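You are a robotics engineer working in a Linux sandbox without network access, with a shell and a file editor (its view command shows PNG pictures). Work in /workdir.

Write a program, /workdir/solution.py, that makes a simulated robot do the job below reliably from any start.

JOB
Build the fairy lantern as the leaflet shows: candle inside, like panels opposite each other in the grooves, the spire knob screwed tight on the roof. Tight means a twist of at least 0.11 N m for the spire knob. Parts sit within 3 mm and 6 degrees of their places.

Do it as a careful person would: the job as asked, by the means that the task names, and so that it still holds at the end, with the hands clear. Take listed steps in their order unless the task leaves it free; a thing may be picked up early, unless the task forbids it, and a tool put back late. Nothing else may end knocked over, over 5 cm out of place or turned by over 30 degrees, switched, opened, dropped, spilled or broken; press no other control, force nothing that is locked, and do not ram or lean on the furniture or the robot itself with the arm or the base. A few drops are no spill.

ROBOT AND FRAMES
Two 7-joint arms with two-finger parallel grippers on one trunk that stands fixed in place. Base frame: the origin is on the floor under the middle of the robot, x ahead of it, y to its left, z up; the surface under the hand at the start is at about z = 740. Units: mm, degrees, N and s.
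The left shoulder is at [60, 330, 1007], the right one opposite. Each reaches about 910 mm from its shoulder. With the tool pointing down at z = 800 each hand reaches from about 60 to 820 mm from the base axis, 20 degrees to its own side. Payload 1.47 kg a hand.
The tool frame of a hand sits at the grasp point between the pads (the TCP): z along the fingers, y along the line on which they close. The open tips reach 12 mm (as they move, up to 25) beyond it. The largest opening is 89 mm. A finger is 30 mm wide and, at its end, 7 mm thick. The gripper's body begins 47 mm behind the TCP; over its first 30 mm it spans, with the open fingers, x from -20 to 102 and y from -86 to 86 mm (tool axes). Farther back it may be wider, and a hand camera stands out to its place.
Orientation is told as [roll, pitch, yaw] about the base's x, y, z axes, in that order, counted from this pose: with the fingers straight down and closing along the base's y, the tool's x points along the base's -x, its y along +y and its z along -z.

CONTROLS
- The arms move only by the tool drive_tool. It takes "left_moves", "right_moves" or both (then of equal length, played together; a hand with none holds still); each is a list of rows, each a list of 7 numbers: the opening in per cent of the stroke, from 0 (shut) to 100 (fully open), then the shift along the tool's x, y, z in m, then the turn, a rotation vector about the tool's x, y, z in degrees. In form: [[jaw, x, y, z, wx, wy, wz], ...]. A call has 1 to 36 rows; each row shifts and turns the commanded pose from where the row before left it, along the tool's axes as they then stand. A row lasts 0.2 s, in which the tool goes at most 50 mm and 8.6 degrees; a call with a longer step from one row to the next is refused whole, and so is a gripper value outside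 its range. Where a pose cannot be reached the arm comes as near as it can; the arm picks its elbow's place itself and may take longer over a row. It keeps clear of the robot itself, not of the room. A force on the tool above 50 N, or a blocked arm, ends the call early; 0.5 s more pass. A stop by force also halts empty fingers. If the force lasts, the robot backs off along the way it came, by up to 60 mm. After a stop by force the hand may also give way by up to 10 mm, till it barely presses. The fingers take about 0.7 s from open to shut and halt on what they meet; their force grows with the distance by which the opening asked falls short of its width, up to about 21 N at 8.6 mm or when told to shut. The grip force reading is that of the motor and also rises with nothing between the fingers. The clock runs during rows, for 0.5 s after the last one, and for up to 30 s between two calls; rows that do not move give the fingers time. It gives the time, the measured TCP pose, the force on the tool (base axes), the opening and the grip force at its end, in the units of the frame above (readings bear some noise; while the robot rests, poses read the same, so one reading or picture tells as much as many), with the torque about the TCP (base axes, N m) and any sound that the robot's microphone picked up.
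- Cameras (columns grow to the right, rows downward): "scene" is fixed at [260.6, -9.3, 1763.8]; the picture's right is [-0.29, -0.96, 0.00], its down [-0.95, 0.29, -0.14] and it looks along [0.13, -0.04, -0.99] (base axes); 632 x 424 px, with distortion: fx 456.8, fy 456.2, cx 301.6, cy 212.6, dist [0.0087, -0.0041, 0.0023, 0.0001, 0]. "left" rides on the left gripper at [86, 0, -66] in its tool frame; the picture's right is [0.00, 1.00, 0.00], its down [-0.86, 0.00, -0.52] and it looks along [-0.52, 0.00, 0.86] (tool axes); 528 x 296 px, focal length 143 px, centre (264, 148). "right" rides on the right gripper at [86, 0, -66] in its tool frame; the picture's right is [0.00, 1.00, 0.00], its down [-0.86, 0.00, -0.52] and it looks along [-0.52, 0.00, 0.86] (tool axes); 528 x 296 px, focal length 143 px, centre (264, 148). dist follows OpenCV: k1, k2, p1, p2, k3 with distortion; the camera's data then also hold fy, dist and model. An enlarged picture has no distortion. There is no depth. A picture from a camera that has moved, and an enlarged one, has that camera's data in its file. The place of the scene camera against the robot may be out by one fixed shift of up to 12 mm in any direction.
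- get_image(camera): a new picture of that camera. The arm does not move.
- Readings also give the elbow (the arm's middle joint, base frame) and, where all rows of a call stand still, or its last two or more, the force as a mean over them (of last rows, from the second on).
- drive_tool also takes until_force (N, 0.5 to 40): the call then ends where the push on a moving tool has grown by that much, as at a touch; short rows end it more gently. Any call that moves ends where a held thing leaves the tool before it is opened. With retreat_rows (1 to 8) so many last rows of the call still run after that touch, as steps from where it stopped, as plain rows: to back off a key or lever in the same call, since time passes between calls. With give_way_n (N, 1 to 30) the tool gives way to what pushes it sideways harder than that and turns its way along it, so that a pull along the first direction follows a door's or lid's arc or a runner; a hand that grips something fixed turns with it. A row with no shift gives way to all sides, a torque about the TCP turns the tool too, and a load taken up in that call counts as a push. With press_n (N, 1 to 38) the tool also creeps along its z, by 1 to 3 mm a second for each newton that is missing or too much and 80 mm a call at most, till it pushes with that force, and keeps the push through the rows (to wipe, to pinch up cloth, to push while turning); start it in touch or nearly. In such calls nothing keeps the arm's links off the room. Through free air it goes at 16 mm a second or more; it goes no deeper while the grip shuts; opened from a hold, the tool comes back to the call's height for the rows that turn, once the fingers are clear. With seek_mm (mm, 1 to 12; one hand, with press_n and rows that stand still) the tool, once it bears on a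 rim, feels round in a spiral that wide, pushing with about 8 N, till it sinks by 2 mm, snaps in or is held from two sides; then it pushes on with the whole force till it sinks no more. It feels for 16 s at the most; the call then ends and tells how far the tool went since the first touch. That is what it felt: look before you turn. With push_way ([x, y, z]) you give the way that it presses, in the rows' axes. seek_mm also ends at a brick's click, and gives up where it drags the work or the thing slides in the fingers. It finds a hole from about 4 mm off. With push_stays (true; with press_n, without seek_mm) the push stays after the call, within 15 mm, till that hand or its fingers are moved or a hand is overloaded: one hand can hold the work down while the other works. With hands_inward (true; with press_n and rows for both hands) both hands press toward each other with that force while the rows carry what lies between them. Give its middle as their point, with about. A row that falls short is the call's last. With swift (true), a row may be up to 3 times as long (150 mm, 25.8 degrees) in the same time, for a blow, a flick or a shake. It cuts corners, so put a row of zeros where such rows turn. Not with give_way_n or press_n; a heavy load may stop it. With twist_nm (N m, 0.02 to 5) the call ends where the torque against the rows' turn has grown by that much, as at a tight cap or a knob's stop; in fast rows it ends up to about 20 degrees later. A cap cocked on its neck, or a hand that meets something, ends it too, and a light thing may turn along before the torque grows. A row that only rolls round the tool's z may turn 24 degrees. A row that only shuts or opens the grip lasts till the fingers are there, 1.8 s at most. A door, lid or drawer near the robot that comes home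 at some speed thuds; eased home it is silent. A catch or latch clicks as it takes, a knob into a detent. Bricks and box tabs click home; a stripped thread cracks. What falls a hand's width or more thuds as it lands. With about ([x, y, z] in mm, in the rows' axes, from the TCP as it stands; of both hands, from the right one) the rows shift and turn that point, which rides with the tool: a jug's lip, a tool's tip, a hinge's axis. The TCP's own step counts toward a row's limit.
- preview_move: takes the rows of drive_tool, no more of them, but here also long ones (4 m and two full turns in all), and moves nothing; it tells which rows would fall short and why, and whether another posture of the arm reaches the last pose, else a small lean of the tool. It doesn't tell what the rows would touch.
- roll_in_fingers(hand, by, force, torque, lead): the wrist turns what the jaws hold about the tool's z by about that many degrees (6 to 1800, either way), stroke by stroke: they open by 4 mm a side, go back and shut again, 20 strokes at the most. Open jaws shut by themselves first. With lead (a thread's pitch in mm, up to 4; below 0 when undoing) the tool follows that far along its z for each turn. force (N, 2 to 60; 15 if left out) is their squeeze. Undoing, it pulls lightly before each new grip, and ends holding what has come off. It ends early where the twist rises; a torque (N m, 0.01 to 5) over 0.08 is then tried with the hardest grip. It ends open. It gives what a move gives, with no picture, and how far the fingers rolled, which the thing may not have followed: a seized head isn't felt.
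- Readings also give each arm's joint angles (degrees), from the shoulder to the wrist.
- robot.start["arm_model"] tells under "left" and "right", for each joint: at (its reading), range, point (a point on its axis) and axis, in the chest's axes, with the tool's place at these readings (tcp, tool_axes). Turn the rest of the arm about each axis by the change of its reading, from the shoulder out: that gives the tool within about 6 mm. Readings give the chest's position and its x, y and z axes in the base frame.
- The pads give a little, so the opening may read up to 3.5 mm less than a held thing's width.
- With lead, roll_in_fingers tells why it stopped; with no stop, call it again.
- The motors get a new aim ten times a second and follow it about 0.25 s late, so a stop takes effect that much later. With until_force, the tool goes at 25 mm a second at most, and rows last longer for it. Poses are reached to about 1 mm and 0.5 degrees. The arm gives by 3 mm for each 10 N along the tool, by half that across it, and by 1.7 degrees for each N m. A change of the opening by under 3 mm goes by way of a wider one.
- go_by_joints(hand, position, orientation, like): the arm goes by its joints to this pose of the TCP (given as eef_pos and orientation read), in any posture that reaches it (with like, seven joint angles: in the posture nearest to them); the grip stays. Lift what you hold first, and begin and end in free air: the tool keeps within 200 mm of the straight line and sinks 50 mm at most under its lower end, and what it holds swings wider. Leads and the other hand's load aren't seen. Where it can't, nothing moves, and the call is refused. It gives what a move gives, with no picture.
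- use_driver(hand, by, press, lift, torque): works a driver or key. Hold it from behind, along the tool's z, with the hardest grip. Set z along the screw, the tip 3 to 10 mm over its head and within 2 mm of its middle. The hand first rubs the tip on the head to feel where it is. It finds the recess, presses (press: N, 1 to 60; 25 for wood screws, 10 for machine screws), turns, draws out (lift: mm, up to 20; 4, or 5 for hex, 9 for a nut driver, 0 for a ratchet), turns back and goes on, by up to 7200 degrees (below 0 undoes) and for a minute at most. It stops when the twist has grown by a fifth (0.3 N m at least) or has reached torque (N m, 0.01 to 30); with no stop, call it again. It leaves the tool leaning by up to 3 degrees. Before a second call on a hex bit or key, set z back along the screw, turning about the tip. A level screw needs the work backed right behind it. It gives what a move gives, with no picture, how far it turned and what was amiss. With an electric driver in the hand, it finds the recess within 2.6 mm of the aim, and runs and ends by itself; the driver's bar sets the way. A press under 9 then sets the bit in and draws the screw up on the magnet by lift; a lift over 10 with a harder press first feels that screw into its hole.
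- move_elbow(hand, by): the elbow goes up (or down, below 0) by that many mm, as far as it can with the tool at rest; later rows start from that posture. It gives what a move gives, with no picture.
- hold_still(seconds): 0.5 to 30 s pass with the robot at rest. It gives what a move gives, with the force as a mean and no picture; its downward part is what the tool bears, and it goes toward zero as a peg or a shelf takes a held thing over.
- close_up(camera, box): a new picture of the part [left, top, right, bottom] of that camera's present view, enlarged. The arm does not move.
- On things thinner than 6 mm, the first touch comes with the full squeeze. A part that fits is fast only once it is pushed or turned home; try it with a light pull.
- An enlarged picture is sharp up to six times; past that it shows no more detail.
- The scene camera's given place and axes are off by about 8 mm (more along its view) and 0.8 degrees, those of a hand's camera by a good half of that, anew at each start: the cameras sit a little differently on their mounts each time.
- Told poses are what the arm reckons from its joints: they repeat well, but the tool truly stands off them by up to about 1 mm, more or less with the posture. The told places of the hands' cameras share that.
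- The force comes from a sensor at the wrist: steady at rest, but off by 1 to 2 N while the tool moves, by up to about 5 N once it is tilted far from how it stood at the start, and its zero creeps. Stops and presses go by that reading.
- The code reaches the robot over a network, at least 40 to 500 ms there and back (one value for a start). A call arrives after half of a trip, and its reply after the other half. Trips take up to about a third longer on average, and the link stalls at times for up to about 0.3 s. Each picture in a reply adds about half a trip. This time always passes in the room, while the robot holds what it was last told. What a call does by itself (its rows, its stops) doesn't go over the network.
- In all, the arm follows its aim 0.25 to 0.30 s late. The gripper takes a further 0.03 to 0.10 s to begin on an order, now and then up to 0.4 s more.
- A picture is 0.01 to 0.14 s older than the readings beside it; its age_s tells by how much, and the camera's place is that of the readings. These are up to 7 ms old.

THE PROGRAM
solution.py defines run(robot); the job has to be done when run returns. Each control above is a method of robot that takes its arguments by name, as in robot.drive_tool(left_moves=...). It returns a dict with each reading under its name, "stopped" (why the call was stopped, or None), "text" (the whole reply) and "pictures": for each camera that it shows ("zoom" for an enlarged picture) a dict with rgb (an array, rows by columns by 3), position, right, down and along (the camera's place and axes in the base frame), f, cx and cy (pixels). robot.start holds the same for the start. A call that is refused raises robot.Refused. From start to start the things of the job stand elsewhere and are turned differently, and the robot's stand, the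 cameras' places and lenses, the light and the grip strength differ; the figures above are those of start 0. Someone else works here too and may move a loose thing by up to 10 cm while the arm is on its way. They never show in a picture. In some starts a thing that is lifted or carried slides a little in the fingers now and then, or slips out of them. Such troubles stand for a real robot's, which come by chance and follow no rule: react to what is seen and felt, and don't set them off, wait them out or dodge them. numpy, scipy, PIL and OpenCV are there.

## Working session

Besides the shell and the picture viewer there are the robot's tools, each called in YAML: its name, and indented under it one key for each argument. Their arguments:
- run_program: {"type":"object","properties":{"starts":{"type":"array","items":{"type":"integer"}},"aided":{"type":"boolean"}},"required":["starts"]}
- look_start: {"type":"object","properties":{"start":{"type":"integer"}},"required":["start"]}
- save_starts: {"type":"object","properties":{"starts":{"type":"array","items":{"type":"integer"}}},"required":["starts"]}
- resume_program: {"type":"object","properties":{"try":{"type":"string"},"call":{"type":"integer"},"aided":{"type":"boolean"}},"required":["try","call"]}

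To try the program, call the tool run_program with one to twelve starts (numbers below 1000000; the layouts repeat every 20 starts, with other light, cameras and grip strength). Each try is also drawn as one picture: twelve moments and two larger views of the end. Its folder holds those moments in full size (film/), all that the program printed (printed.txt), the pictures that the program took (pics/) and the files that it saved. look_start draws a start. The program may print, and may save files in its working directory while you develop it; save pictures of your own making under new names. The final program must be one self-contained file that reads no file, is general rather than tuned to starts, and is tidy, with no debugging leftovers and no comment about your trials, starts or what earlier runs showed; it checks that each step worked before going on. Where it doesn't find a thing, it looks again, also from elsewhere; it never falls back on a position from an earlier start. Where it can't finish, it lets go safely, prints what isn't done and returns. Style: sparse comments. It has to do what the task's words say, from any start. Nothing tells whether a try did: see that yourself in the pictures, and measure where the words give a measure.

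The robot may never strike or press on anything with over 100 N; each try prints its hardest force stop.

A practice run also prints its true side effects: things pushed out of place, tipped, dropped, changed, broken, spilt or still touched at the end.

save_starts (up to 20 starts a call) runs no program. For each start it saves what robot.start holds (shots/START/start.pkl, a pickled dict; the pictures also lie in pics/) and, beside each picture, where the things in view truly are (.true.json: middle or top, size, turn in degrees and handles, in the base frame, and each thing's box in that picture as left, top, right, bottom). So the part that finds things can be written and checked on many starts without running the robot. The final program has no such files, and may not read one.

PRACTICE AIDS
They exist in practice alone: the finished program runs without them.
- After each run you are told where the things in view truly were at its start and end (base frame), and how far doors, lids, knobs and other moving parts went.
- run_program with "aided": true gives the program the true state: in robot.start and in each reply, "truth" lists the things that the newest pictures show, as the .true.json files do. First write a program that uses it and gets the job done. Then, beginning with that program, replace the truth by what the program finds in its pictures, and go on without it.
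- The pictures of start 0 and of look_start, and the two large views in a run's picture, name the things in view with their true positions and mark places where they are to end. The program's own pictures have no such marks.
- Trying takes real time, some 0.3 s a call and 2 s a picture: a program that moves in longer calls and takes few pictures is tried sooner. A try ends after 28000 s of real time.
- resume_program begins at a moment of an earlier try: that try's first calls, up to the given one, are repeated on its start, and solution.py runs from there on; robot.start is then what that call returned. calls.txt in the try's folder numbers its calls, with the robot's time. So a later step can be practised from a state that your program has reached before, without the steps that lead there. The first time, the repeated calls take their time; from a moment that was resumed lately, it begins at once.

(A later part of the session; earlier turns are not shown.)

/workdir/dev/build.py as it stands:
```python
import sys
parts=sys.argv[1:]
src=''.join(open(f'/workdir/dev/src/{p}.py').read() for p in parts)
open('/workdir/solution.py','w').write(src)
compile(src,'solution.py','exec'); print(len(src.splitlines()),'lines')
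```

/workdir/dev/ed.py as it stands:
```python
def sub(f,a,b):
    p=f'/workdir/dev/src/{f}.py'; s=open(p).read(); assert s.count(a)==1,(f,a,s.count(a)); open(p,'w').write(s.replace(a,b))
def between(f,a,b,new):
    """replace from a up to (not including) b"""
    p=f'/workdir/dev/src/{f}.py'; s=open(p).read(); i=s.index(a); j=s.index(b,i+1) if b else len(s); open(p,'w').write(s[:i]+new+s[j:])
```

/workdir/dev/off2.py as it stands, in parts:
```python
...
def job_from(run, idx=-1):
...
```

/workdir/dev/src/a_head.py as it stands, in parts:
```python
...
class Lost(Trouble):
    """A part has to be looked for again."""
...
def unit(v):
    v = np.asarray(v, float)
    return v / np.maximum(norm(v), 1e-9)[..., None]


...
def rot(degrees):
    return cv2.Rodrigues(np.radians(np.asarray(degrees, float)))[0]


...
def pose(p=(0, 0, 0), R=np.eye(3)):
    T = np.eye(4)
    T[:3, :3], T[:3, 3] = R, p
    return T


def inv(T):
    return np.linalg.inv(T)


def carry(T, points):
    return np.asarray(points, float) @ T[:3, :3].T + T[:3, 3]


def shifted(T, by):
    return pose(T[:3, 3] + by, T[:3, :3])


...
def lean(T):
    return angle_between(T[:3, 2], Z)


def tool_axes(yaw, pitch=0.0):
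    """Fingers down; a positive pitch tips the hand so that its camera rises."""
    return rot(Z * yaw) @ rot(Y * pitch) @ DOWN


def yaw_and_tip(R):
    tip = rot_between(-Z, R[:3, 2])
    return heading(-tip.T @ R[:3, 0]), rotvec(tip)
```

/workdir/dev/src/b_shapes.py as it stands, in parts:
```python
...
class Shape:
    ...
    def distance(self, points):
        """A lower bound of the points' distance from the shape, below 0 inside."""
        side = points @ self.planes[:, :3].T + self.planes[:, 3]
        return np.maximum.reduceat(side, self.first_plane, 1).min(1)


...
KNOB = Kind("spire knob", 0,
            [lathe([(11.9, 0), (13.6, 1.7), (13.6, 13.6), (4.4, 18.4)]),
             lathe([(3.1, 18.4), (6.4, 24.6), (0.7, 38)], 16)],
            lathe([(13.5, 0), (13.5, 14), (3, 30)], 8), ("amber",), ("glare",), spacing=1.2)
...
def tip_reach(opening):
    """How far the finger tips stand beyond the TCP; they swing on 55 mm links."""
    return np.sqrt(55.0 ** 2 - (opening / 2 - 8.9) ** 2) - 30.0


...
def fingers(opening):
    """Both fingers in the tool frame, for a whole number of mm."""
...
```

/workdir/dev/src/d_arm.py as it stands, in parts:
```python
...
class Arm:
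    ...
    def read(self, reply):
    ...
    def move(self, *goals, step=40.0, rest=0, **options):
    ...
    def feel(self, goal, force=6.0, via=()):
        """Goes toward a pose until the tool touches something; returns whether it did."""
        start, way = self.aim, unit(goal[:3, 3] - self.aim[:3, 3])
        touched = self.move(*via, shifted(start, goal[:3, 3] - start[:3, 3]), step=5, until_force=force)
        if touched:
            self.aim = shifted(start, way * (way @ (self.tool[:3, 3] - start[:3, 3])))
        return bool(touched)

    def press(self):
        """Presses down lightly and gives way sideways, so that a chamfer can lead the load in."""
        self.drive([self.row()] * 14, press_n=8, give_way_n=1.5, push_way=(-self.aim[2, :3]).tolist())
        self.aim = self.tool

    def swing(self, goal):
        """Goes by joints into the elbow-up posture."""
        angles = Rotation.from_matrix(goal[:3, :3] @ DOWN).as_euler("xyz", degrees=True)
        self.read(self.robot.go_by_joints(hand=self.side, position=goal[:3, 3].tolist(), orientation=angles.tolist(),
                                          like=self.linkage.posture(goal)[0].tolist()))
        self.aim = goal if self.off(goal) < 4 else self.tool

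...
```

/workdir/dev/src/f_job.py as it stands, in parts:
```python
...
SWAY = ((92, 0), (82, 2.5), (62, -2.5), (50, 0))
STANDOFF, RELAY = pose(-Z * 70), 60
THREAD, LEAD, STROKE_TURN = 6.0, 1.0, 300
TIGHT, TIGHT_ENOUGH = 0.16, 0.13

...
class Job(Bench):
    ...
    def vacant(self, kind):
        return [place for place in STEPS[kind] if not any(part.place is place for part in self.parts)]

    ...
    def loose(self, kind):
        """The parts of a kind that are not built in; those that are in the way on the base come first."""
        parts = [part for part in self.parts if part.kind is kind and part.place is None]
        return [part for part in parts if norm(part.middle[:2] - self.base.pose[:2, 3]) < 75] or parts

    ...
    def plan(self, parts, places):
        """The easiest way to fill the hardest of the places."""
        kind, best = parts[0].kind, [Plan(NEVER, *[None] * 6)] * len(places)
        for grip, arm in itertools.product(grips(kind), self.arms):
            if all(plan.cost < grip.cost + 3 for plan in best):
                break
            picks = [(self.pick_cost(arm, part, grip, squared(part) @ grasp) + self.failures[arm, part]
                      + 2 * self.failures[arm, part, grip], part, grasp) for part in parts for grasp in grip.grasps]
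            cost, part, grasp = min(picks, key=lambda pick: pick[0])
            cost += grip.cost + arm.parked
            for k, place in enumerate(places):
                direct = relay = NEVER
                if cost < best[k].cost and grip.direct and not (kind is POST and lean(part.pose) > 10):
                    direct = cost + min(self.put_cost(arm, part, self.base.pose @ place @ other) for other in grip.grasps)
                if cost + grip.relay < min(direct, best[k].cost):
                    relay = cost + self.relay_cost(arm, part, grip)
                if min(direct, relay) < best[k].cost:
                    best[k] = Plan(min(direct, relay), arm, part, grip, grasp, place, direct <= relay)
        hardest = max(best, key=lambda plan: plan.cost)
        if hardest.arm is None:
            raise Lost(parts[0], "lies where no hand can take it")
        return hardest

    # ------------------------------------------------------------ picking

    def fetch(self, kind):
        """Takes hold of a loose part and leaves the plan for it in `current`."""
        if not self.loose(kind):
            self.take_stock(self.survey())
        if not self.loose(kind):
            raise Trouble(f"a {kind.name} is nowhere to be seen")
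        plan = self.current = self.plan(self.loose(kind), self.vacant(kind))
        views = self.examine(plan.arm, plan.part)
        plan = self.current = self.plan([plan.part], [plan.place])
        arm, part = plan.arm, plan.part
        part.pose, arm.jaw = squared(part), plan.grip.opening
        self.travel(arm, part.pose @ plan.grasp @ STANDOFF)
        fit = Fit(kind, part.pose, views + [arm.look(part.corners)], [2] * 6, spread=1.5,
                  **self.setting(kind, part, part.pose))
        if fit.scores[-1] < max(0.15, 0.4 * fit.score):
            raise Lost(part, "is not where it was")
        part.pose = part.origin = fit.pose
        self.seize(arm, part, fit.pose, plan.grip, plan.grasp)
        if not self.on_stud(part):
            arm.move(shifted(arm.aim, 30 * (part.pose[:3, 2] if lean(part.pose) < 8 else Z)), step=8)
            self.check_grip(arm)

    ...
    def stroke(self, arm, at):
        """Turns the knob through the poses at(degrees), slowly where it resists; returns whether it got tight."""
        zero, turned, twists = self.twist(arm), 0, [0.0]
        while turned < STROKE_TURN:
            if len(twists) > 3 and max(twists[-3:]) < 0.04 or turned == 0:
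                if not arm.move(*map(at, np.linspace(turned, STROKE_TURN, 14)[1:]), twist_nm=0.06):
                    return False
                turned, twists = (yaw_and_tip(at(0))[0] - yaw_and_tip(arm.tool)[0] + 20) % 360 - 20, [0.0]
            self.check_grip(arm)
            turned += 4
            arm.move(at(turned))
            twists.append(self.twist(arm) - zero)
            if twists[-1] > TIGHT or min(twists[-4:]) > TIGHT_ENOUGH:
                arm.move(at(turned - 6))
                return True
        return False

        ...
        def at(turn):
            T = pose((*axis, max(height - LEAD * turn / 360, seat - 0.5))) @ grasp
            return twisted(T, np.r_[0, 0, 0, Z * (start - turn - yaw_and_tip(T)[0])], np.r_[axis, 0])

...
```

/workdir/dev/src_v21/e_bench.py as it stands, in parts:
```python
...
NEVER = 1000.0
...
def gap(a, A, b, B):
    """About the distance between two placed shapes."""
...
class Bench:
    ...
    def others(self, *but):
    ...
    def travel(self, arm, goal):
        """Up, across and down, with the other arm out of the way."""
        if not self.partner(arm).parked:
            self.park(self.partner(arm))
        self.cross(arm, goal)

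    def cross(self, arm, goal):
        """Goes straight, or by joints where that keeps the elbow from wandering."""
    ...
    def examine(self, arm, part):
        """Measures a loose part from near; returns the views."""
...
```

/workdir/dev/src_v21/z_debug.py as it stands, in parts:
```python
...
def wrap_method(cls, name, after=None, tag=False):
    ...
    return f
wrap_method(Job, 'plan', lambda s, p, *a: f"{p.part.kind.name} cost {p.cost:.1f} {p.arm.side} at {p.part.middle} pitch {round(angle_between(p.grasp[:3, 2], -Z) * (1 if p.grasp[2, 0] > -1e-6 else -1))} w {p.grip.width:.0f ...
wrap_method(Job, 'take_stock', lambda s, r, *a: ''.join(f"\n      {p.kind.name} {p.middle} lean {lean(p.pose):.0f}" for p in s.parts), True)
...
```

resume_program:
  try: "027_start514"
  call: 359
  aided: true

```text
start 514: the program ran to its end; ended at 835 s after 74 calls; force stops 0; side effects: fl finial is still touched; picture: runs/030_start514/film.png
truly, at the start (base frame, mm): electric candle middle [296.0, -220.0, 777.0], turned -30.0 degrees; grooved post middle [330.0, 45.0, 813.0], turned -90.0 degrees; grooved post middle [400.0, 45.0, 813.0], turned -90.0 degrees; grooved post middle [470.0, 45.0, 813.0], turned -90.0 degrees; grooved post middle [540.0, 45.0, 813.0], turned -90.0 degrees; moon panel middle [327.0, 147.0, 803.0], turned -90.0 degrees; star panel middle [397.0, 147.0, 803.0], turned -90.0 degrees; moon panel middle [537.0, 147.0, 803.0], turned -90.0 degrees; star panel middle [467.0, 147.0, 803.0], turned -90.0 degrees; lantern roof middle [457.0, -302.0, 785.0], turned 47.0 degrees; spire knob middle [292.0, -307.0, 770.0], turned 121.0 degrees; lantern base middle [445.0, -115.0, 761.0], turned -90.0 degrees; lantern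 project board middle [435.0, -115.0, 754.0], turned -90.0 degrees; purple t-shirt middle [625.0, 394.0, 775.0], its own corners (two of the hem, then the upper outer ends) [[668.0, 394.0, 745.0], [625.0, 410.0, 745.0], [576.0, 474.0, 745.0], [636.0, 288.0, 747.0]], the middle of its top edge [574.0, 370.0, 745.0], 20% lying open; shirt basket middle [620.0, 390.0, 765.0], turned -90.0 degrees
truly, at the end (base frame, mm): grooved post middle [404.0, -70.0, 821.0], turned -92.0 degrees; grooved post middle [401.0, -156.0, 821.0], turned -2.0 degrees; grooved post middle [490.0, -73.0, 821.0], turned -92.0 degrees; grooved post middle [487.0, -159.0, 821.0], turned 178.0 degrees; moon panel middle [402.0, -113.0, 821.0], turned -92.0 degrees; star panel middle [447.0, -72.0, 821.0], turned -2.0 degrees; lantern roof middle [445.0, -115.0, 905.0], turned -94.0 degrees; spire knob middle [445.0, -115.0, 951.0], turned -125.0 degrees; lantern base middle [445.0, -115.0, 761.0], turned -91.0 degrees; lantern project board middle [435.0, -115.0, 754.0], turned -90.0 degrees; lantern leaflet middle [770.0, -72.0, 873.0], turned -84.0 degrees; purple t-shirt middle [625.0, 394.0, 775.0], its own corners (two of the hem, then the upper outer ends) [[668.0, 394.0, 745.0], [625.0, 410.0, 745.0], [576.0, 474.0, 745.0], [636.0, 288.0, 747.0]], the middle of its top edge [574.0, 370.0, 745.0], 20% lying open
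held tool -67.0 Mz -0.06 w 26.0 [('roof', -88.0), ('knob', -112.0), ('base', -90.0)]
open tool -67.0 Mz 0.0 w 40.7 [('roof', -90.0), ('knob', -114.0), ('base', -90.0)]
shut tool -67.0 Mz 0.0 w 26.5 [('roof', -90.0), ('knob', -114.0), ('base', -90.0)]
0 tool -70.8 Mz 0.07 w 26.0 [('roof', -93.0), ('knob', -117.0), ('base', -90.0)]
1 tool -74.7 Mz 0.15 w 26.0 [('roof', -94.0), ('knob', -120.0), ('base', -90.0)]
2 tool -78.5 Mz 0.15 w 26.0 [('roof', -94.0), ('knob', -123.0), ('base', -90.0)]
3 tool -82.3 Mz 0.29 w 26.5 [('roof', -94.0), ('knob', -124.0), ('base', -90.0)]
4 tool -86.3 Mz 0.25 w 26.7 [('roof', -94.0), ('knob', -124.0), ('base', -90.0)]
5 tool -90.7 Mz 0.19 w 26.7 [('roof', -94.0), ('knob', -124.0), ('base', -90.0)]
6 tool -94.6 Mz 0.16 w 26.7 [('roof', -94.0), ('knob', -124.0), ('base', -90.0)]
7 tool -98.6 Mz 0.13 w 26.7 [('roof', -94.0), ('knob', -124.0), ('base', -90.0)]
8 tool -102.5 Mz 0.09 w 26.7 [('roof', -94.0), ('knob', -124.0), ('base', -90.0)]
9 tool -107.0 Mz 0.03 w 26.5 [('roof', -94.0), ('knob', -124.0), ('base', -90.0)]
10 tool -110.5 Mz 0.26 w 26.0 [('roof', -94.0), ('knob', -124.0), ('base', -90.0)]
11 tool -114.2 Mz 0.29 w 26.5 [('roof', -94.0), ('knob', -124.0), ('base', -90.0)]
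12 tool -118.5 Mz 0.22 w 26.7 [('roof', -94.0), ('knob', -124.0), ('base', -90.0)]
13 tool -122.5 Mz 0.21 w 26.7 [('roof', -94.0), ('knob', -124.0), ('base', -91.0)]
14 tool -126.8 Mz 0.15 w 26.7 [('roof', -94.0), ('knob', -124.0), ('base', -91.0)]
15 tool -130.6 Mz 0.12 w 26.7 [('roof', -94.0), ('knob', -124.0), ('base', -91.0)]
16 tool -134.9 Mz 0.04 w 26.5 [('roof', -94.0), ('knob', -124.0), ('base', -91.0)]
17 tool -138.7 Mz 0.17 w 26.0 [('roof', -94.0), ('knob', -124.0), ('base', -91.0)]
18 tool -142.4 Mz 0.29 w 26.5 [('roof', -94.0), ('knob', -125.0), ('base', -91.0)]
19 tool -146.4 Mz 0.22 w 26.7 [('roof', -94.0), ('knob', -125.0), ('base', -91.0)]
20 tool -150.7 Mz 0.19 w 26.7 [('roof', -94.0), ('knob', -125.0), ('base', -91.0)]
21 tool -154.4 Mz 0.19 w 26.7 [('roof', -94.0), ('knob', -125.0), ('base', -91.0)]
t 835 calls 74 cpu 1
```

```bash
cd /workdir; cat > /tmp/e1.py <<'EOF'
exec(open('/workdir/dev/ed.py').read())
sub('f_job', "TIGHT, TIGHT_ENOUGH = 0.16, 0.13", "TIGHT, TIGHT_ENOUGH = 0.22, 0.13")
sub('f_job', '''            if twists[-1] > TIGHT or min(twists[-4:]) > TIGHT_ENOUGH:
                arm.move(at(turned - 6))
''', '''            if twists[-1] > TIGHT or sum(twist > TIGHT_ENOUGH for twist in twists) > 8:  # a weak grip slips round
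                arm.move(at(turned - 4))
''')
EOF
python3 /tmp/e1.py; sed -n 1,200p start0/pics/000_scene.png.json 2>/dev/null | head -5; ls start0/pics
```

```text
000_left.json
000_left.png
000_right.json
000_right.png
000_scene.json
000_scene.png
```

```bash
cd /workdir; cat > /tmp/e1.py <<'EOF'
exec(open('/workdir/dev/ed.py').read())
sub('f_job', '''        hardest = max(best, key=lambda plan: plan.cost)
        if hardest.arm is None:
            raise Lost(parts[0], "lies where no hand can take it")
        return hardest
''', '''        return max(best, key=lambda plan: plan.cost)

    def drags(self, part):
        """Ways to put shut fingers on a part and slide it toward the open, with the hand upright or leaning ahead."""
        obstacles = self.others(part) + [fixture for fixture in self.fixtures if fixture is not self.board]
        front = carry(self.board[1], self.board[0].corners)[:, 0].min()
        x, y, z = carry(part.pose, part.kind.rough.middle)
        column = np.linspace((x, y, z), (x, y, z + 80), 81)
        top = column[np.argmax(part.kind.distance(carry(inv(part.pose), column)) > 4)]
        for bearing in range(0, 360, 30):
            way = rot(Z * bearing) @ X * DRAG
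            room = [min(gap(part.kind, shifted(part.pose, way * share), *obstacle) for obstacle in obstacles)
                    for share in (0.2, 0.6, 1)]
            crowding = 40 * np.exp(-np.array(room) / 20).sum() + 5 * max(0, min(front + 20, x) - x - way[0])
            for arm, yaw, tilt in itertools.product(self.arms, range(0, 360, 90), (0, 20, 35)):
                R = rot(np.cross(Z, unit(way)) * tilt) @ tool_axes(bearing + yaw)
                tips = fingers(0).corners @ R.T
                T = pose(top - R[:, 2] * tip_reach(0) * (1, 1, 0) - Z * tips[:, 2].min(), R)
                yield crowding + tilt / 3 + sum(self.cost(arm, S, 0, part) for S in (T, shifted(T, way))), arm, T, way
''')
sub('f_job', '''        plan = self.current = self.plan(self.loose(kind), self.vacant(kind))
        views = self.examine(plan.arm, plan.part)
        plan = self.current = self.plan([plan.part], [plan.place])
''', '''        plan = self.choose(self.loose(kind), self.vacant(kind))
        views = self.examine(plan.arm, plan.part)
        plan = self.choose([plan.part], [plan.place])
''')
sub('f_job', '''    def fetch(self, kind):''', '''    def choose(self, parts, places):
        """Makes the best plan the current one. A part that lies too close to something is dragged clear."""
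        plan, part = self.plan(parts, places), parts[0]
        if plan.arm:
            self.current = plan
            return plan
        self.current = None
        self.failures.clear()
        cost, arm, T, way = min(self.drags(part), key=lambda drag: drag[0])
        if cost < NEVER and (part.kind.symmetry == 0 or lean(part.pose) > 20):
            arm.jaw = 0
            self.travel(arm, T @ pose(-Z * 40))
            arm.move(T, step=10, rest=1)
            if arm.feel(shifted(T, -Z * 16), force=4):
                arm.press(way)
            arm.move(arm.aim @ STANDOFF, step=15)
        raise Lost(part, "lay where no hand could take it")

    def fetch(self, kind):''')
sub('f_job', "STANDOFF, RELAY = pose(-Z * 70), 60", "STANDOFF, DRAG, RELAY = pose(-Z * 70), 70, 60")
sub('d_arm', '''    def swing(self, goal):''', '''    def drag(self, way):
        """Slides the finger tips along, pressing down lightly."""
        self.move(shifted(self.aim, way), step=4, press_n=5, push_way=(-self.aim[2, :3]).tolist())
        self.aim = self.tool

    def swing(self, goal):''')
sub('f_job', "arm.press(way)", "arm.drag(way)")
sub('z_debug', """wrap_method(Job, 'plan', lambda s, p, *a: f""", """wrap_method(Job, 'plan', lambda s, p, *a: p.arm and f""")
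EOF
python3 /tmp/e1.py; sed -n 400,412p runs/023_start400/calls.txt | tr '\n' ';'; python3 - <<'EOF'
exec(open('/workdir/dev/off2.py').read())
J,V=job_from('020_start400',33)
W=views('023_start400'); kn=[p for p in J.parts if p.kind is KNOB][0]
for i in (8,11,12): print(i,W[i].tag,[ (carry(T,k.middle),lean(T)) for k,T,pl,h in W[i].parts if k is KNOB])
kn.pose=pose((384.4,-88.6,760.9),rot(Z*180)@rot(Y*117)); kn.pose=shifted(kn.pose,np.array((384.4,-88.6,760.9))-kn.middle)
t=time.time()
for c,arm,T,way in sorted(J.drags(kn),key=lambda d:d[0])[:8]: print(round(c),arm.side,T[:3,3],yaw_and_tip(T),way)
print(time.time()-t)
EOF
```

```text
400 940.2 s drive_tool;401 944.3 s go_by_joints;402 946.0 s drive_tool;403 946.3 s close_up;404 960.7 s drive_tool;405 961.1 s close_up;406 962.7 s drive_tool;407 967.6 s go_by_joints;408 969.5 s drive_tool;409 969.9 s close_up;410 973.5 s drive_tool;411 973.9 s close_up;412 977.4 s drive_tool;8 find_again [(array([384.4, -88.6, 770. ]), np.float64(0.0))]
11 find_again [(array([383.7, -87.9, 770. ]), np.float64(0.0))]
12 find_again [(array([383.7, -87.9, 770. ]), np.float64(0.0))]
70 right [ 388.  -102.5  807.2] (np.float64(179.99999999999997), array([35., -0.,  0.])) [ -0. -70.   0.]
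73 right [ 388.  -102.5  811.2] (np.float64(89.99999999999999), array([35., -0.,  0.])) [ -0. -70.   0.]
73 right [388.  -96.9 810.7] (np.float64(89.99999999999999), array([20., -0.,  0.])) [ -0. -70.   0.]
76 right [ 388.  -102.5  811.2] (np.float64(-90.00000000000001), array([35., -0.,  0.])) [ -0. -70.   0.]
80 right [ 388.  -102.5  807.2] (np.float64(-1.4033418597069752e-14), array([35., -0.,  0.])) [ -0. -70.   0.]
83 right [ 394.9 -100.7  811.2] (np.float64(119.99999999999997), array([30.3, 17.5,  0. ])) [ 35.  -60.6   0. ]
88 right [ 381.  -100.7  807.2] (np.float64(150.0), array([ 30.3, -17.5,   0. ])) [-35.  -60.6   0. ]
92 right [ 381.  -100.7  811.2] (np.float64(60.00000000000002), array([ 30.3, -17.5,   0. ])) [-35.  -60.6   0. ]
3.6036388874053955
```

```bash
cd /workdir; ls; ls dev dev/src; wc -l dev/src/*; cat dev/mk.sh
```

```text
dev
dump.py
dump.txt
dump2.py
pics
runs
shots
solution.py
start0
dev:
aim.py
bias.py
build.py
cal1.py
cal2.py
cont.txt
drop.txt
ed.py
lat.py
leans.py
lg.sh
lib0.py
mk.sh
mont.py
mounts.py
off.py
off2.py
rect.py
rev.py
slips.py
src
src_v14
src_v19
src_v21
stock.py
summ.py

dev/src:
a_head.py
b_shapes.py
c_vision.py
d_arm.py
e_bench.py
f_job.py
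z_cont.py
z_data.py
z_debug.py
z_drop.py
z_exp.py
z_resume.py
  122 dev/src/a_head.py
  144 dev/src/b_shapes.py
  233 dev/src/c_vision.py
  162 dev/src/d_arm.py
  400 dev/src/e_bench.py
  511 dev/src/f_job.py
    7 dev/src/z_cont.py
   61 dev/src/z_data.py
  107 dev/src/z_debug.py
   22 dev/src/z_drop.py
   10 dev/src/z_exp.py
   25 dev/src/z_resume.py
 1804 total
cd /workdir; python3 dev/build.py a_head b_shapes c_vision d_arm e_bench f_job $@
```

```bash
cd /workdir; cat dev/src/a_head.py dev/src/b_shapes.py
```

```text
"""Builds the fairy lantern: candle, posts, moon panels, star panels, roof, spire knob.

Poses are 4x4 matrices in the base frame (mm). A part's own frame has its origin at the
middle of its foot and z up its height.
"""
import collections
import contextlib
import functools
import itertools

import cv2
import numpy as np
from scipy.ndimage import maximum_filter1d
from scipy.spatial import ConvexHull
from scipy.spatial.transform import Rotation

TABLE_Z, BOARD_THICKNESS = 740.0, 11.0
X, Y, Z = np.eye(3)
DOWN = np.diag([-1.0, 1.0, -1.0])


class Trouble(Exception):
    """A step cannot go on as planned."""


class OutOfReach(Trouble):
    """An arm does not get to a pose."""


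class Askew(Trouble):
    """A part is at its place, but does not sit well."""


class Lost(Trouble):
    """A part has to be looked for again."""

    def __init__(self, part, why):
        super().__init__(f"a {part.kind.name} {why}")
        self.part = part


# ---------------------------------------------------------------- geometry

def norm(v):
    return np.linalg.norm(v, axis=-1)


def dot(a, b):
    return np.sum(a * b, axis=-1)


def unit(v):
    v = np.asarray(v, float)
    return v / np.maximum(norm(v), 1e-9)[..., None]


def wrap(angle, period=360.0):
    return (angle + period / 2) % period - period / 2


def rot(degrees):
    return cv2.Rodrigues(np.radians(np.asarray(degrees, float)))[0]


def rotvec(R):
    return Rotation.from_matrix(R[:3, :3]).as_rotvec(degrees=True)


def rot_between(a, b):
    return rot(unit(np.cross(a, b)) * angle_between(a, b))


def angle_between(a, b):
    return np.degrees(np.arctan2(norm(np.cross(a, b)), np.dot(a, b)))


def heading(v):
    return np.degrees(np.arctan2(v[1], v[0]))


def pose(p=(0, 0, 0), R=np.eye(3)):
    T = np.eye(4)
    T[:3, :3], T[:3, 3] = R, p
    return T


def inv(T):
    return np.linalg.inv(T)


def carry(T, points):
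    return np.asarray(points, float) @ T[:3, :3].T + T[:3, 3]


def shifted(T, by):
    return pose(T[:3, 3] + by, T[:3, :3])


def at_height(T, z):
    return shifted(T, Z * (z - T[2, 3]))


def twisted(T, twist, about):
    """T shifted by twist[:3] and turned by twist[3:] (degrees) about a point."""
    R = rot(twist[3:])
    return pose(about + twist[:3] - R @ about, R) @ T


def lean(T):
    return angle_between(T[:3, 2], Z)


def tool_axes(yaw, pitch=0.0):
    """Fingers down; a positive pitch tips the hand so that its camera rises."""
    return rot(Z * yaw) @ rot(Y * pitch) @ DOWN


def yaw_and_tip(R):
    tip = rot_between(-Z, R[:3, 2])
    return heading(-tip.T @ R[:3, 0]), rotvec(tip)


# ---------------------------------------------------------------- shapes

def prism(profile, middle=(0, 0)):
    """Corners of a convex solid with rectangular sections (half x, half y, z)."""
    return np.array([(middle[0] + i * a, middle[1] + j * b, z)
                     for a, b, z in profile for i in (-1, 1) for j in (-1, 1)], float)


def square(profile, middle=(0, 0)):
    return prism([(a, a, z) for a, z in profile], middle)


def lathe(profile, sides=32):
    turn = np.arange(sides) * 2 * np.pi / sides
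    return np.array([(r * np.cos(t), r * np.sin(t), z) for r, z in profile for t in turn])


class Shape:
    """A union of convex solids, with sample points along its edges.

    Marks are the corners of dark holes in upward faces, given anticlockwise.
    """

    def __init__(self, solids, spacing=2.5, marks=()):
        self.corners = np.vstack(solids)
        self.middle = (self.corners.min(0) + self.corners.max(0)) / 2
        self.radius = norm(self.corners - self.middle).max()
        planes, edges = [], []
        for corners in solids:
            hull = ConvexHull(corners)
            planes.append(np.unique(hull.equations.round(5) + 0.0, axis=0))
            normals = hull.equations[:, :3]
            for i, others in enumerate(hull.neighbors):
                for k, j in enumerate(others):
                    if i < j and normals[i] @ normals[j] < 0.9995:
                        a, b = corners[np.delete(hull.simplices[i], k)]
                        edges.append((a, b, normals[i], normals[j], np.zeros(3)))
        for ring in marks:
            for a, b in zip(ring, np.roll(ring, -1, 0)):
                edges.append((a, b, Z, Z, unit(np.cross(Z, b - a))))
        self.planes = np.vstack(planes)
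        self.first_plane = np.cumsum([0] + [len(p) for p in planes[:-1]])
        rows = []
        for a, b, n1, n2, hole in edges:
            count = max(1, round(norm(b - a) / spacing))
            along = (np.arange(count)[:, None] + 0.5) / count
            shared = np.r_[unit(b - a), n1, n2, hole, norm(b - a) / count]
            rows.append(np.c_[a + (b - a) * along, np.tile(shared, (count, 1))])
        rows = np.vstack(rows)
        self.point, self.tangent, self.face1, self.face2, self.hole = np.split(rows[:, :15], 5, 1)
        self.length = rows[:, 15]
        self.is_mark = self.hole.any(1)
        self.is_crease = self.is_mark | (dot(self.face1, self.face2) < 0.85)
        self.outward = np.where(self.is_mark[:, None], self.hole, self.face1 + self.face2)

    def edges_from(self, eye):
        """For each sample: the sight line, the way across the edge, and how many of its faces show."""
        sight = unit(self.point - eye)
        across = unit(np.cross(self.tangent, sight))
        across *= np.sign(dot(across, self.outward))[..., None]
        return sight, across, (dot(sight, self.face1) < 0) * 1 + (dot(sight, self.face2) < 0)

    def blocks(self, eye, points):
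        """Whether the shape lies on the lines from the eye to the points (own frame)."""
        blocked = norm(np.cross(unit(points - eye), self.middle - eye)) < self.radius
        if blocked.any():
            start = self.planes[:, :3] @ eye + self.planes[:, 3]
            slope = (points[blocked] - eye) @ self.planes[:, :3].T + 1e-12
            t = -start / slope
            enter = np.maximum.reduceat(np.where(slope < 0, t, 0.0), self.first_plane, 1)
            leave = np.minimum.reduceat(np.where(slope > 0, t, 1.0), self.first_plane, 1)
            blocked[blocked] = (np.maximum(enter, 0) < np.minimum(leave, 1)).any(1)
        return blocked

    def distance(self, points):
        """A lower bound of the points' distance from the shape, below 0 inside."""
        side = points @ self.planes[:, :3].T + self.planes[:, 3]
        return np.maximum.reduceat(side, self.first_plane, 1).min(1)


class Kind(Shape):
    """A kind of part.

    Symmetry is the turn about z that leaves it the same, 0 if it is round. The rough solid and the
    main colours are what a search looks for. Cut-outs are points (y, z) that tell which way up it is.
    """

    def __init__(self, name, symmetry, solids, rough, main_colours, other_colours=(), cutouts=(), **options):
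        super().__init__(solids, **options)
        self.name, self.symmetry, self.height = name, symmetry, self.corners[:, 2].max()
        self.main_colours, self.colours = main_colours, main_colours + other_colours
        self.rough = Shape([rough], spacing=self.radius / 3)
        self.cutouts = np.array([(0, side * y, z) for y, z in cutouts for side in (-1, 1)])
        self.flip = pose(Z * self.height, rot(X * 180))


QUADRANTS = np.array([(1, 1), (-1, 1), (-1, -1), (1, -1)])
POST_PITCH, TENON, RECESS_DEPTH, ROOF_TOP = 85.0, 10.0, 6.0, 60.0

BASE = Kind("base", 90, [square([(65, 0), (65, 2), (63, 6)]), square([(59, 6), (59, 20)])],
            square([(59, 6), (59, 20)]), ("green",), ("brown", "tile"),
            marks=[np.c_[q * POST_PITCH / 2 + QUADRANTS * 5.45, [20] * 4] for q in QUADRANTS])
POST = Kind("post", 90,
            [square([(3.4, 0), (5, 1.6), (5, 118.4), (3.4, 120)])]
            + [square([(2.4, 10), (3.4, 11), (3.4, 109), (2.4, 110)], q * 5.65) for q in QUADRANTS],
            square([(9, 10), (9, 115)]), ("green",), spacing=2.0)
MOON, STAR = (Kind(name, 180, [prism([(1.6, 34.3, 0), (1.6, 37.3, 3), (1.6, 37.3, 99)])],
                   prism([(1.5, 37, 12), (1.5, 37, 99)]), (colour,), ("glare",) * (colour == "amber"), cutouts,
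                   spacing=1.5)
              for name, colour, cutouts in (("moon panel", "purple", ((3, 36), (8, 37), (14, 41))),
                                            ("star panel", "amber", ((0, 65), (9, 37), (14, 56)))))
PANELS = MOON, STAR
CANDLE = Kind("candle", 0,
              [lathe([(16.7, 0), (18.5, 1.8), (18.5, 35), (16.7, 37)]),
               lathe([(2.2, 37), (4, 41.7), (2.8, 47.8), (0.5, 53)], 16)],
              lathe([(18.5, 0), (18.5, 37)], 8), ("cream", "glare"), ("amber",), spacing=1.5)
KNOB = Kind("spire knob", 0,
            [lathe([(11.9, 0), (13.6, 1.7), (13.6, 13.6), (4.4, 18.4)]),
             lathe([(3.1, 18.4), (6.4, 24.6), (0.7, 38)], 16)],
            lathe([(13.5, 0), (13.5, 14), (3, 30)], 8), ("amber",), ("glare",), spacing=1.2)
ROOF = Kind("roof", 90,
            [square([(61, 0), (61, 14)]), square([(58, 14), (15, 40)]), square([(15, 40), (15, 59.4), (14.4, 60)]),
             lathe([(3, 60), (3, 67), (2.2, 68)], 12)],
            square([(58, 14), (15, 40)]), ("tile",), ("green", "amber"))


def tip_reach(opening):
    """How far the finger tips stand beyond the TCP; they swing on 55 mm links."""
    return np.sqrt(55.0 ** 2 - (opening / 2 - 8.9) ** 2) - 30.0


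@functools.lru_cache(None)
def fingers(opening):
    """Both fingers in the tool frame, for a whole number of mm."""
    tip, half = tip_reach(opening), opening / 2
    sections = ((15, 8, tip, 8, tip - 46), (10, 15, tip - 10, 15, tip - 46), (16, 22, tip - 36, 45, -75))
    return Shape([np.array([(i * a, side * (half + j * thick), z) for thick, z in ((t0, z0), (t1, z1))
                            for i in (-1, 1) for j in (0, 1)])
                  for a, t0, z0, t1, z1 in sections for side in (-1, 1)], spacing=8)


HAND = Shape([prism([(22, 50, -47), (40, 55, -90), (50, 55, -150), (50, 55, -260)]),
              prism([(25, 24, -47), (25, 24, -110)], (85, 0))], spacing=15)
COLUMN = Shape([lathe([(64, 0), (64, 340)], 16)], spacing=30)
```

```bash
cd /workdir; cat dev/src/d_arm.py
```

```text
# ---------------------------------------------------------------- arms

STROKE, STRAIGHT_ELBOW = 88.8, 23.0
ROOM = np.array([1, 1.5, 1, 1.5, 1, 1.5, 1])
MOUNT = pose((86, 0, -66), rot(-Y * 31.13) @ rot(Z * 90))


class Linkage:
    """One arm's kinematics, for choosing postures."""

    def __init__(self, model, chest):
        self.at = np.array(model["at"], float)
        self.points = np.array(model["point"], float) + chest
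        self.axes = unit(model["axis"])
        self.limits = np.array(model["range"], float)
        self.limits[3, 0] = STRAIGHT_ELBOW
        self.tool = pose(np.array(model["tcp"]) + chest, np.array(model["tool_axes"]).T)
        self.sense = np.sign(self.axes[0, 2])

    def bearing(self, T):
        return heading(T[:3, 3] - self.points[0])

    def forward(self, joints):
        T, points, axes = np.eye(4), [], []
        for point, axis, angle in zip(self.points, self.axes, joints - self.at):
            points.append(carry(T, point))
            axes.append(T[:3, :3] @ axis)
            R = rot(axis * angle)
            T = T @ pose(point - R @ point, R)
        return T @ self.tool, np.array(points), np.array(axes)

    def posture(self, T):
        """Elbow-up joint angles for a tool pose, and their least margin to the limits."""
        bearing, yaw = self.bearing(T), yaw_and_tip(T)[0]
        joints = np.array([self.sense * bearing, 5, 0, 120, 0, 55, wrap(self.sense * (bearing - yaw) + 180)])
        ease = np.array([1, 1, 0.3, 1, 0.7, 1, 1])
        for _ in range(60):
            now, points, axes = self.forward(joints)
            error = np.r_[T[:3, 3] - now[:3, 3], 300 * np.radians(rotvec(T[:3, :3] @ now[:3, :3].T))]
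            if norm(error) < 0.5:
                joints[6] = wrap(joints[6])
                return joints, (np.minimum(joints - self.limits[:, 0], self.limits[:, 1] - joints) * ROOM).min()
            J = np.r_[np.cross(axes, now[:3, 3] - points).T, 300 * axes.T] * ease
            step = np.degrees(ease * (J.T @ np.linalg.solve(J @ J.T + 400 * np.eye(6), error)))
            joints = joints + step * min(1, 20 / np.abs(step).max())
        return joints, -180.0


class Arm:
    """`aim` is the commanded pose of the tool, `hold` the pose of its load in the tool's frame."""

    def __init__(self, robot, side):
        self.robot, self.side = robot, side
        self.linkage = Linkage(robot.start["arm_model"][side], np.array(robot.start["chest position"]))
        self.mount = MOUNT.copy()
        self.balance = np.ones(3)
        self.read(robot.start)
        self.aim, self.jaw = self.tool, STROKE
        self.load, self.hold, self.width, self.parked = None, None, 0.0, False
        self.outward = np.sign(self.linkage.points[0, 1])

    def read(self, reply):
        if self.side + "_eef_pos" in reply:
            def get(name):
                return np.array(reply[f"{self.side}_{name}"], float)
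            turn = Rotation.from_euler("xyz", get("orientation"), degrees=True).as_matrix()
            self.tool = pose(get("eef_pos"), turn @ DOWN)
            self.force, self.moment = get("wrist_force"), get("moment")
            self.opening, self.joints, self.elbow = float(get("opening")), get("joint angles"), get("elbow")
        return reply

    def row(self, step=np.eye(4)):
        return [float(v) for v in (min(100, 100 * self.jaw / STROKE), *step[:3, 3] / 1000, *rotvec(step))]

    def drive(self, rows, **options):
        """Plays the rows; returns why they were stopped, or None."""
        for first in range(0, len(rows), 36):
            moves = {self.side + "_moves": rows[first:first + 36]}
            stopped = self.read(self.robot.drive_tool(**moves, **options))["stopped"]
            if stopped:
                self.aim = self.tool
                return stopped
        return None

    def line(self, start, goal, joints, step):
        """Poses along a straight line, turning the way round that the last joint allows."""
        (yaw0, tip0), (yaw1, tip1) = yaw_and_tip(start), yaw_and_tip(goal)
        shift, turn = goal[:3, 3] - start[:3, 3], wrap(yaw1 - yaw0)
        if abs(turn) > 15 or norm(shift[:2]) > 40:
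            end = self.linkage.posture(goal)[0]
            swing = wrap(self.linkage.bearing(goal) - self.linkage.bearing(start))
            allowed = swing - self.linkage.sense * (end[6] - joints[6])
            turn, joints = allowed + wrap(turn - allowed), end
        count = int(np.ceil(max(norm(shift) / step, (abs(turn) + norm(tip1 - tip0)) / 8, 1e-3)))
        return [pose(start[:3, 3] + s * shift, rot(tip0 + s * (tip1 - tip0)) @ tool_axes(yaw0 + s * turn))
                for s in np.arange(1, count + 1) / count], joints

    def move(self, *goals, step=40.0, rest=0, **options):
        path, joints = [self.aim], self.joints
        for goal in goals:
            more, joints = self.line(path[-1], goal, joints, step)
            path += more
        self.aim = path[-1]
        rows = [self.row(inv(a) @ b) for a, b in zip(path, path[1:])]
        stopped = self.drive(rows + [self.row()] * rest, **options)
        if self.off(self.aim) > (1.0 if rest else 12):
            self.aim = self.tool
        return stopped

    def off(self, goal):
        """How far the tool is from a pose, a degree counting as 1.5 mm."""
        return max(norm(self.tool[:3, 3] - goal[:3, 3]), 1.5 * norm(rotvec(inv(goal) @ self.tool)))

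    def feel(self, goal, force=6.0, via=()):
        """Goes toward a pose until the tool touches something; returns whether it did."""
        start, way = self.aim, unit(goal[:3, 3] - self.aim[:3, 3])
        touched = self.move(*via, shifted(start, goal[:3, 3] - start[:3, 3]), step=5, until_force=force)
        if touched:
            self.aim = shifted(start, way * (way @ (self.tool[:3, 3] - start[:3, 3])))
        return bool(touched)

    def press(self):
        """Presses down lightly and gives way sideways, so that a chamfer can lead the load in."""
        self.drive([self.row()] * 14, press_n=8, give_way_n=1.5, push_way=(-self.aim[2, :3]).tolist())
        self.aim = self.tool

    def drag(self, way):
        """Slides the finger tips along, pressing down lightly."""
        self.move(shifted(self.aim, way), step=4, press_n=5, push_way=(-self.aim[2, :3]).tolist())
        self.aim = self.tool

    def swing(self, goal):
        """Goes by joints into the elbow-up posture."""
        angles = Rotation.from_matrix(goal[:3, :3] @ DOWN).as_euler("xyz", degrees=True)
        self.read(self.robot.go_by_joints(hand=self.side, position=goal[:3, 3].tolist(), orientation=angles.tolist(),
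                                          like=self.linkage.posture(goal)[0].tolist()))
        self.aim = goal if self.off(goal) < 4 else self.tool

    def grip(self, opening):
        self.jaw = opening
        self.drive([self.row()] * 2)

    def aiming_at(self, point, distance, yaw, pitch=0.0):
        """The tool pose that puts the point in the middle of the picture."""
        R = tool_axes(yaw, pitch)
        return pose(point - R @ carry(self.mount, Z * distance), R)

    def look(self, points, margin=12.0):
        """A picture, enlarged to hold the points with that margin (mm) round them."""
        whole = self.robot.start["pictures"][self.side]
        size = np.array(whole["rgb"].shape[1::-1], float)
        seen = carry(inv(self.tool @ self.mount), points)
        depth = np.maximum(seen[:, 2:], 20)
        pixels = seen[:, :2] / depth * whole["f"] + (whole["cx"], whole["cy"])
        low = np.clip(pixels - margin * whole["f"] / depth, 0, size).min(0)
        high = np.clip(pixels + margin * whole["f"] / depth, 0, size).max(0)
        half = size / 2 * np.clip(((high - low) / size).max(), 1 / 6, 0.98)
        middle = np.clip((low + high) / 2, half, size - half)
        box = np.r_[middle - half, middle + half].round().astype(int).tolist()
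        return View(self, self.read(self.robot.close_up(camera=self.side, box=box))["pictures"]["zoom"])
```

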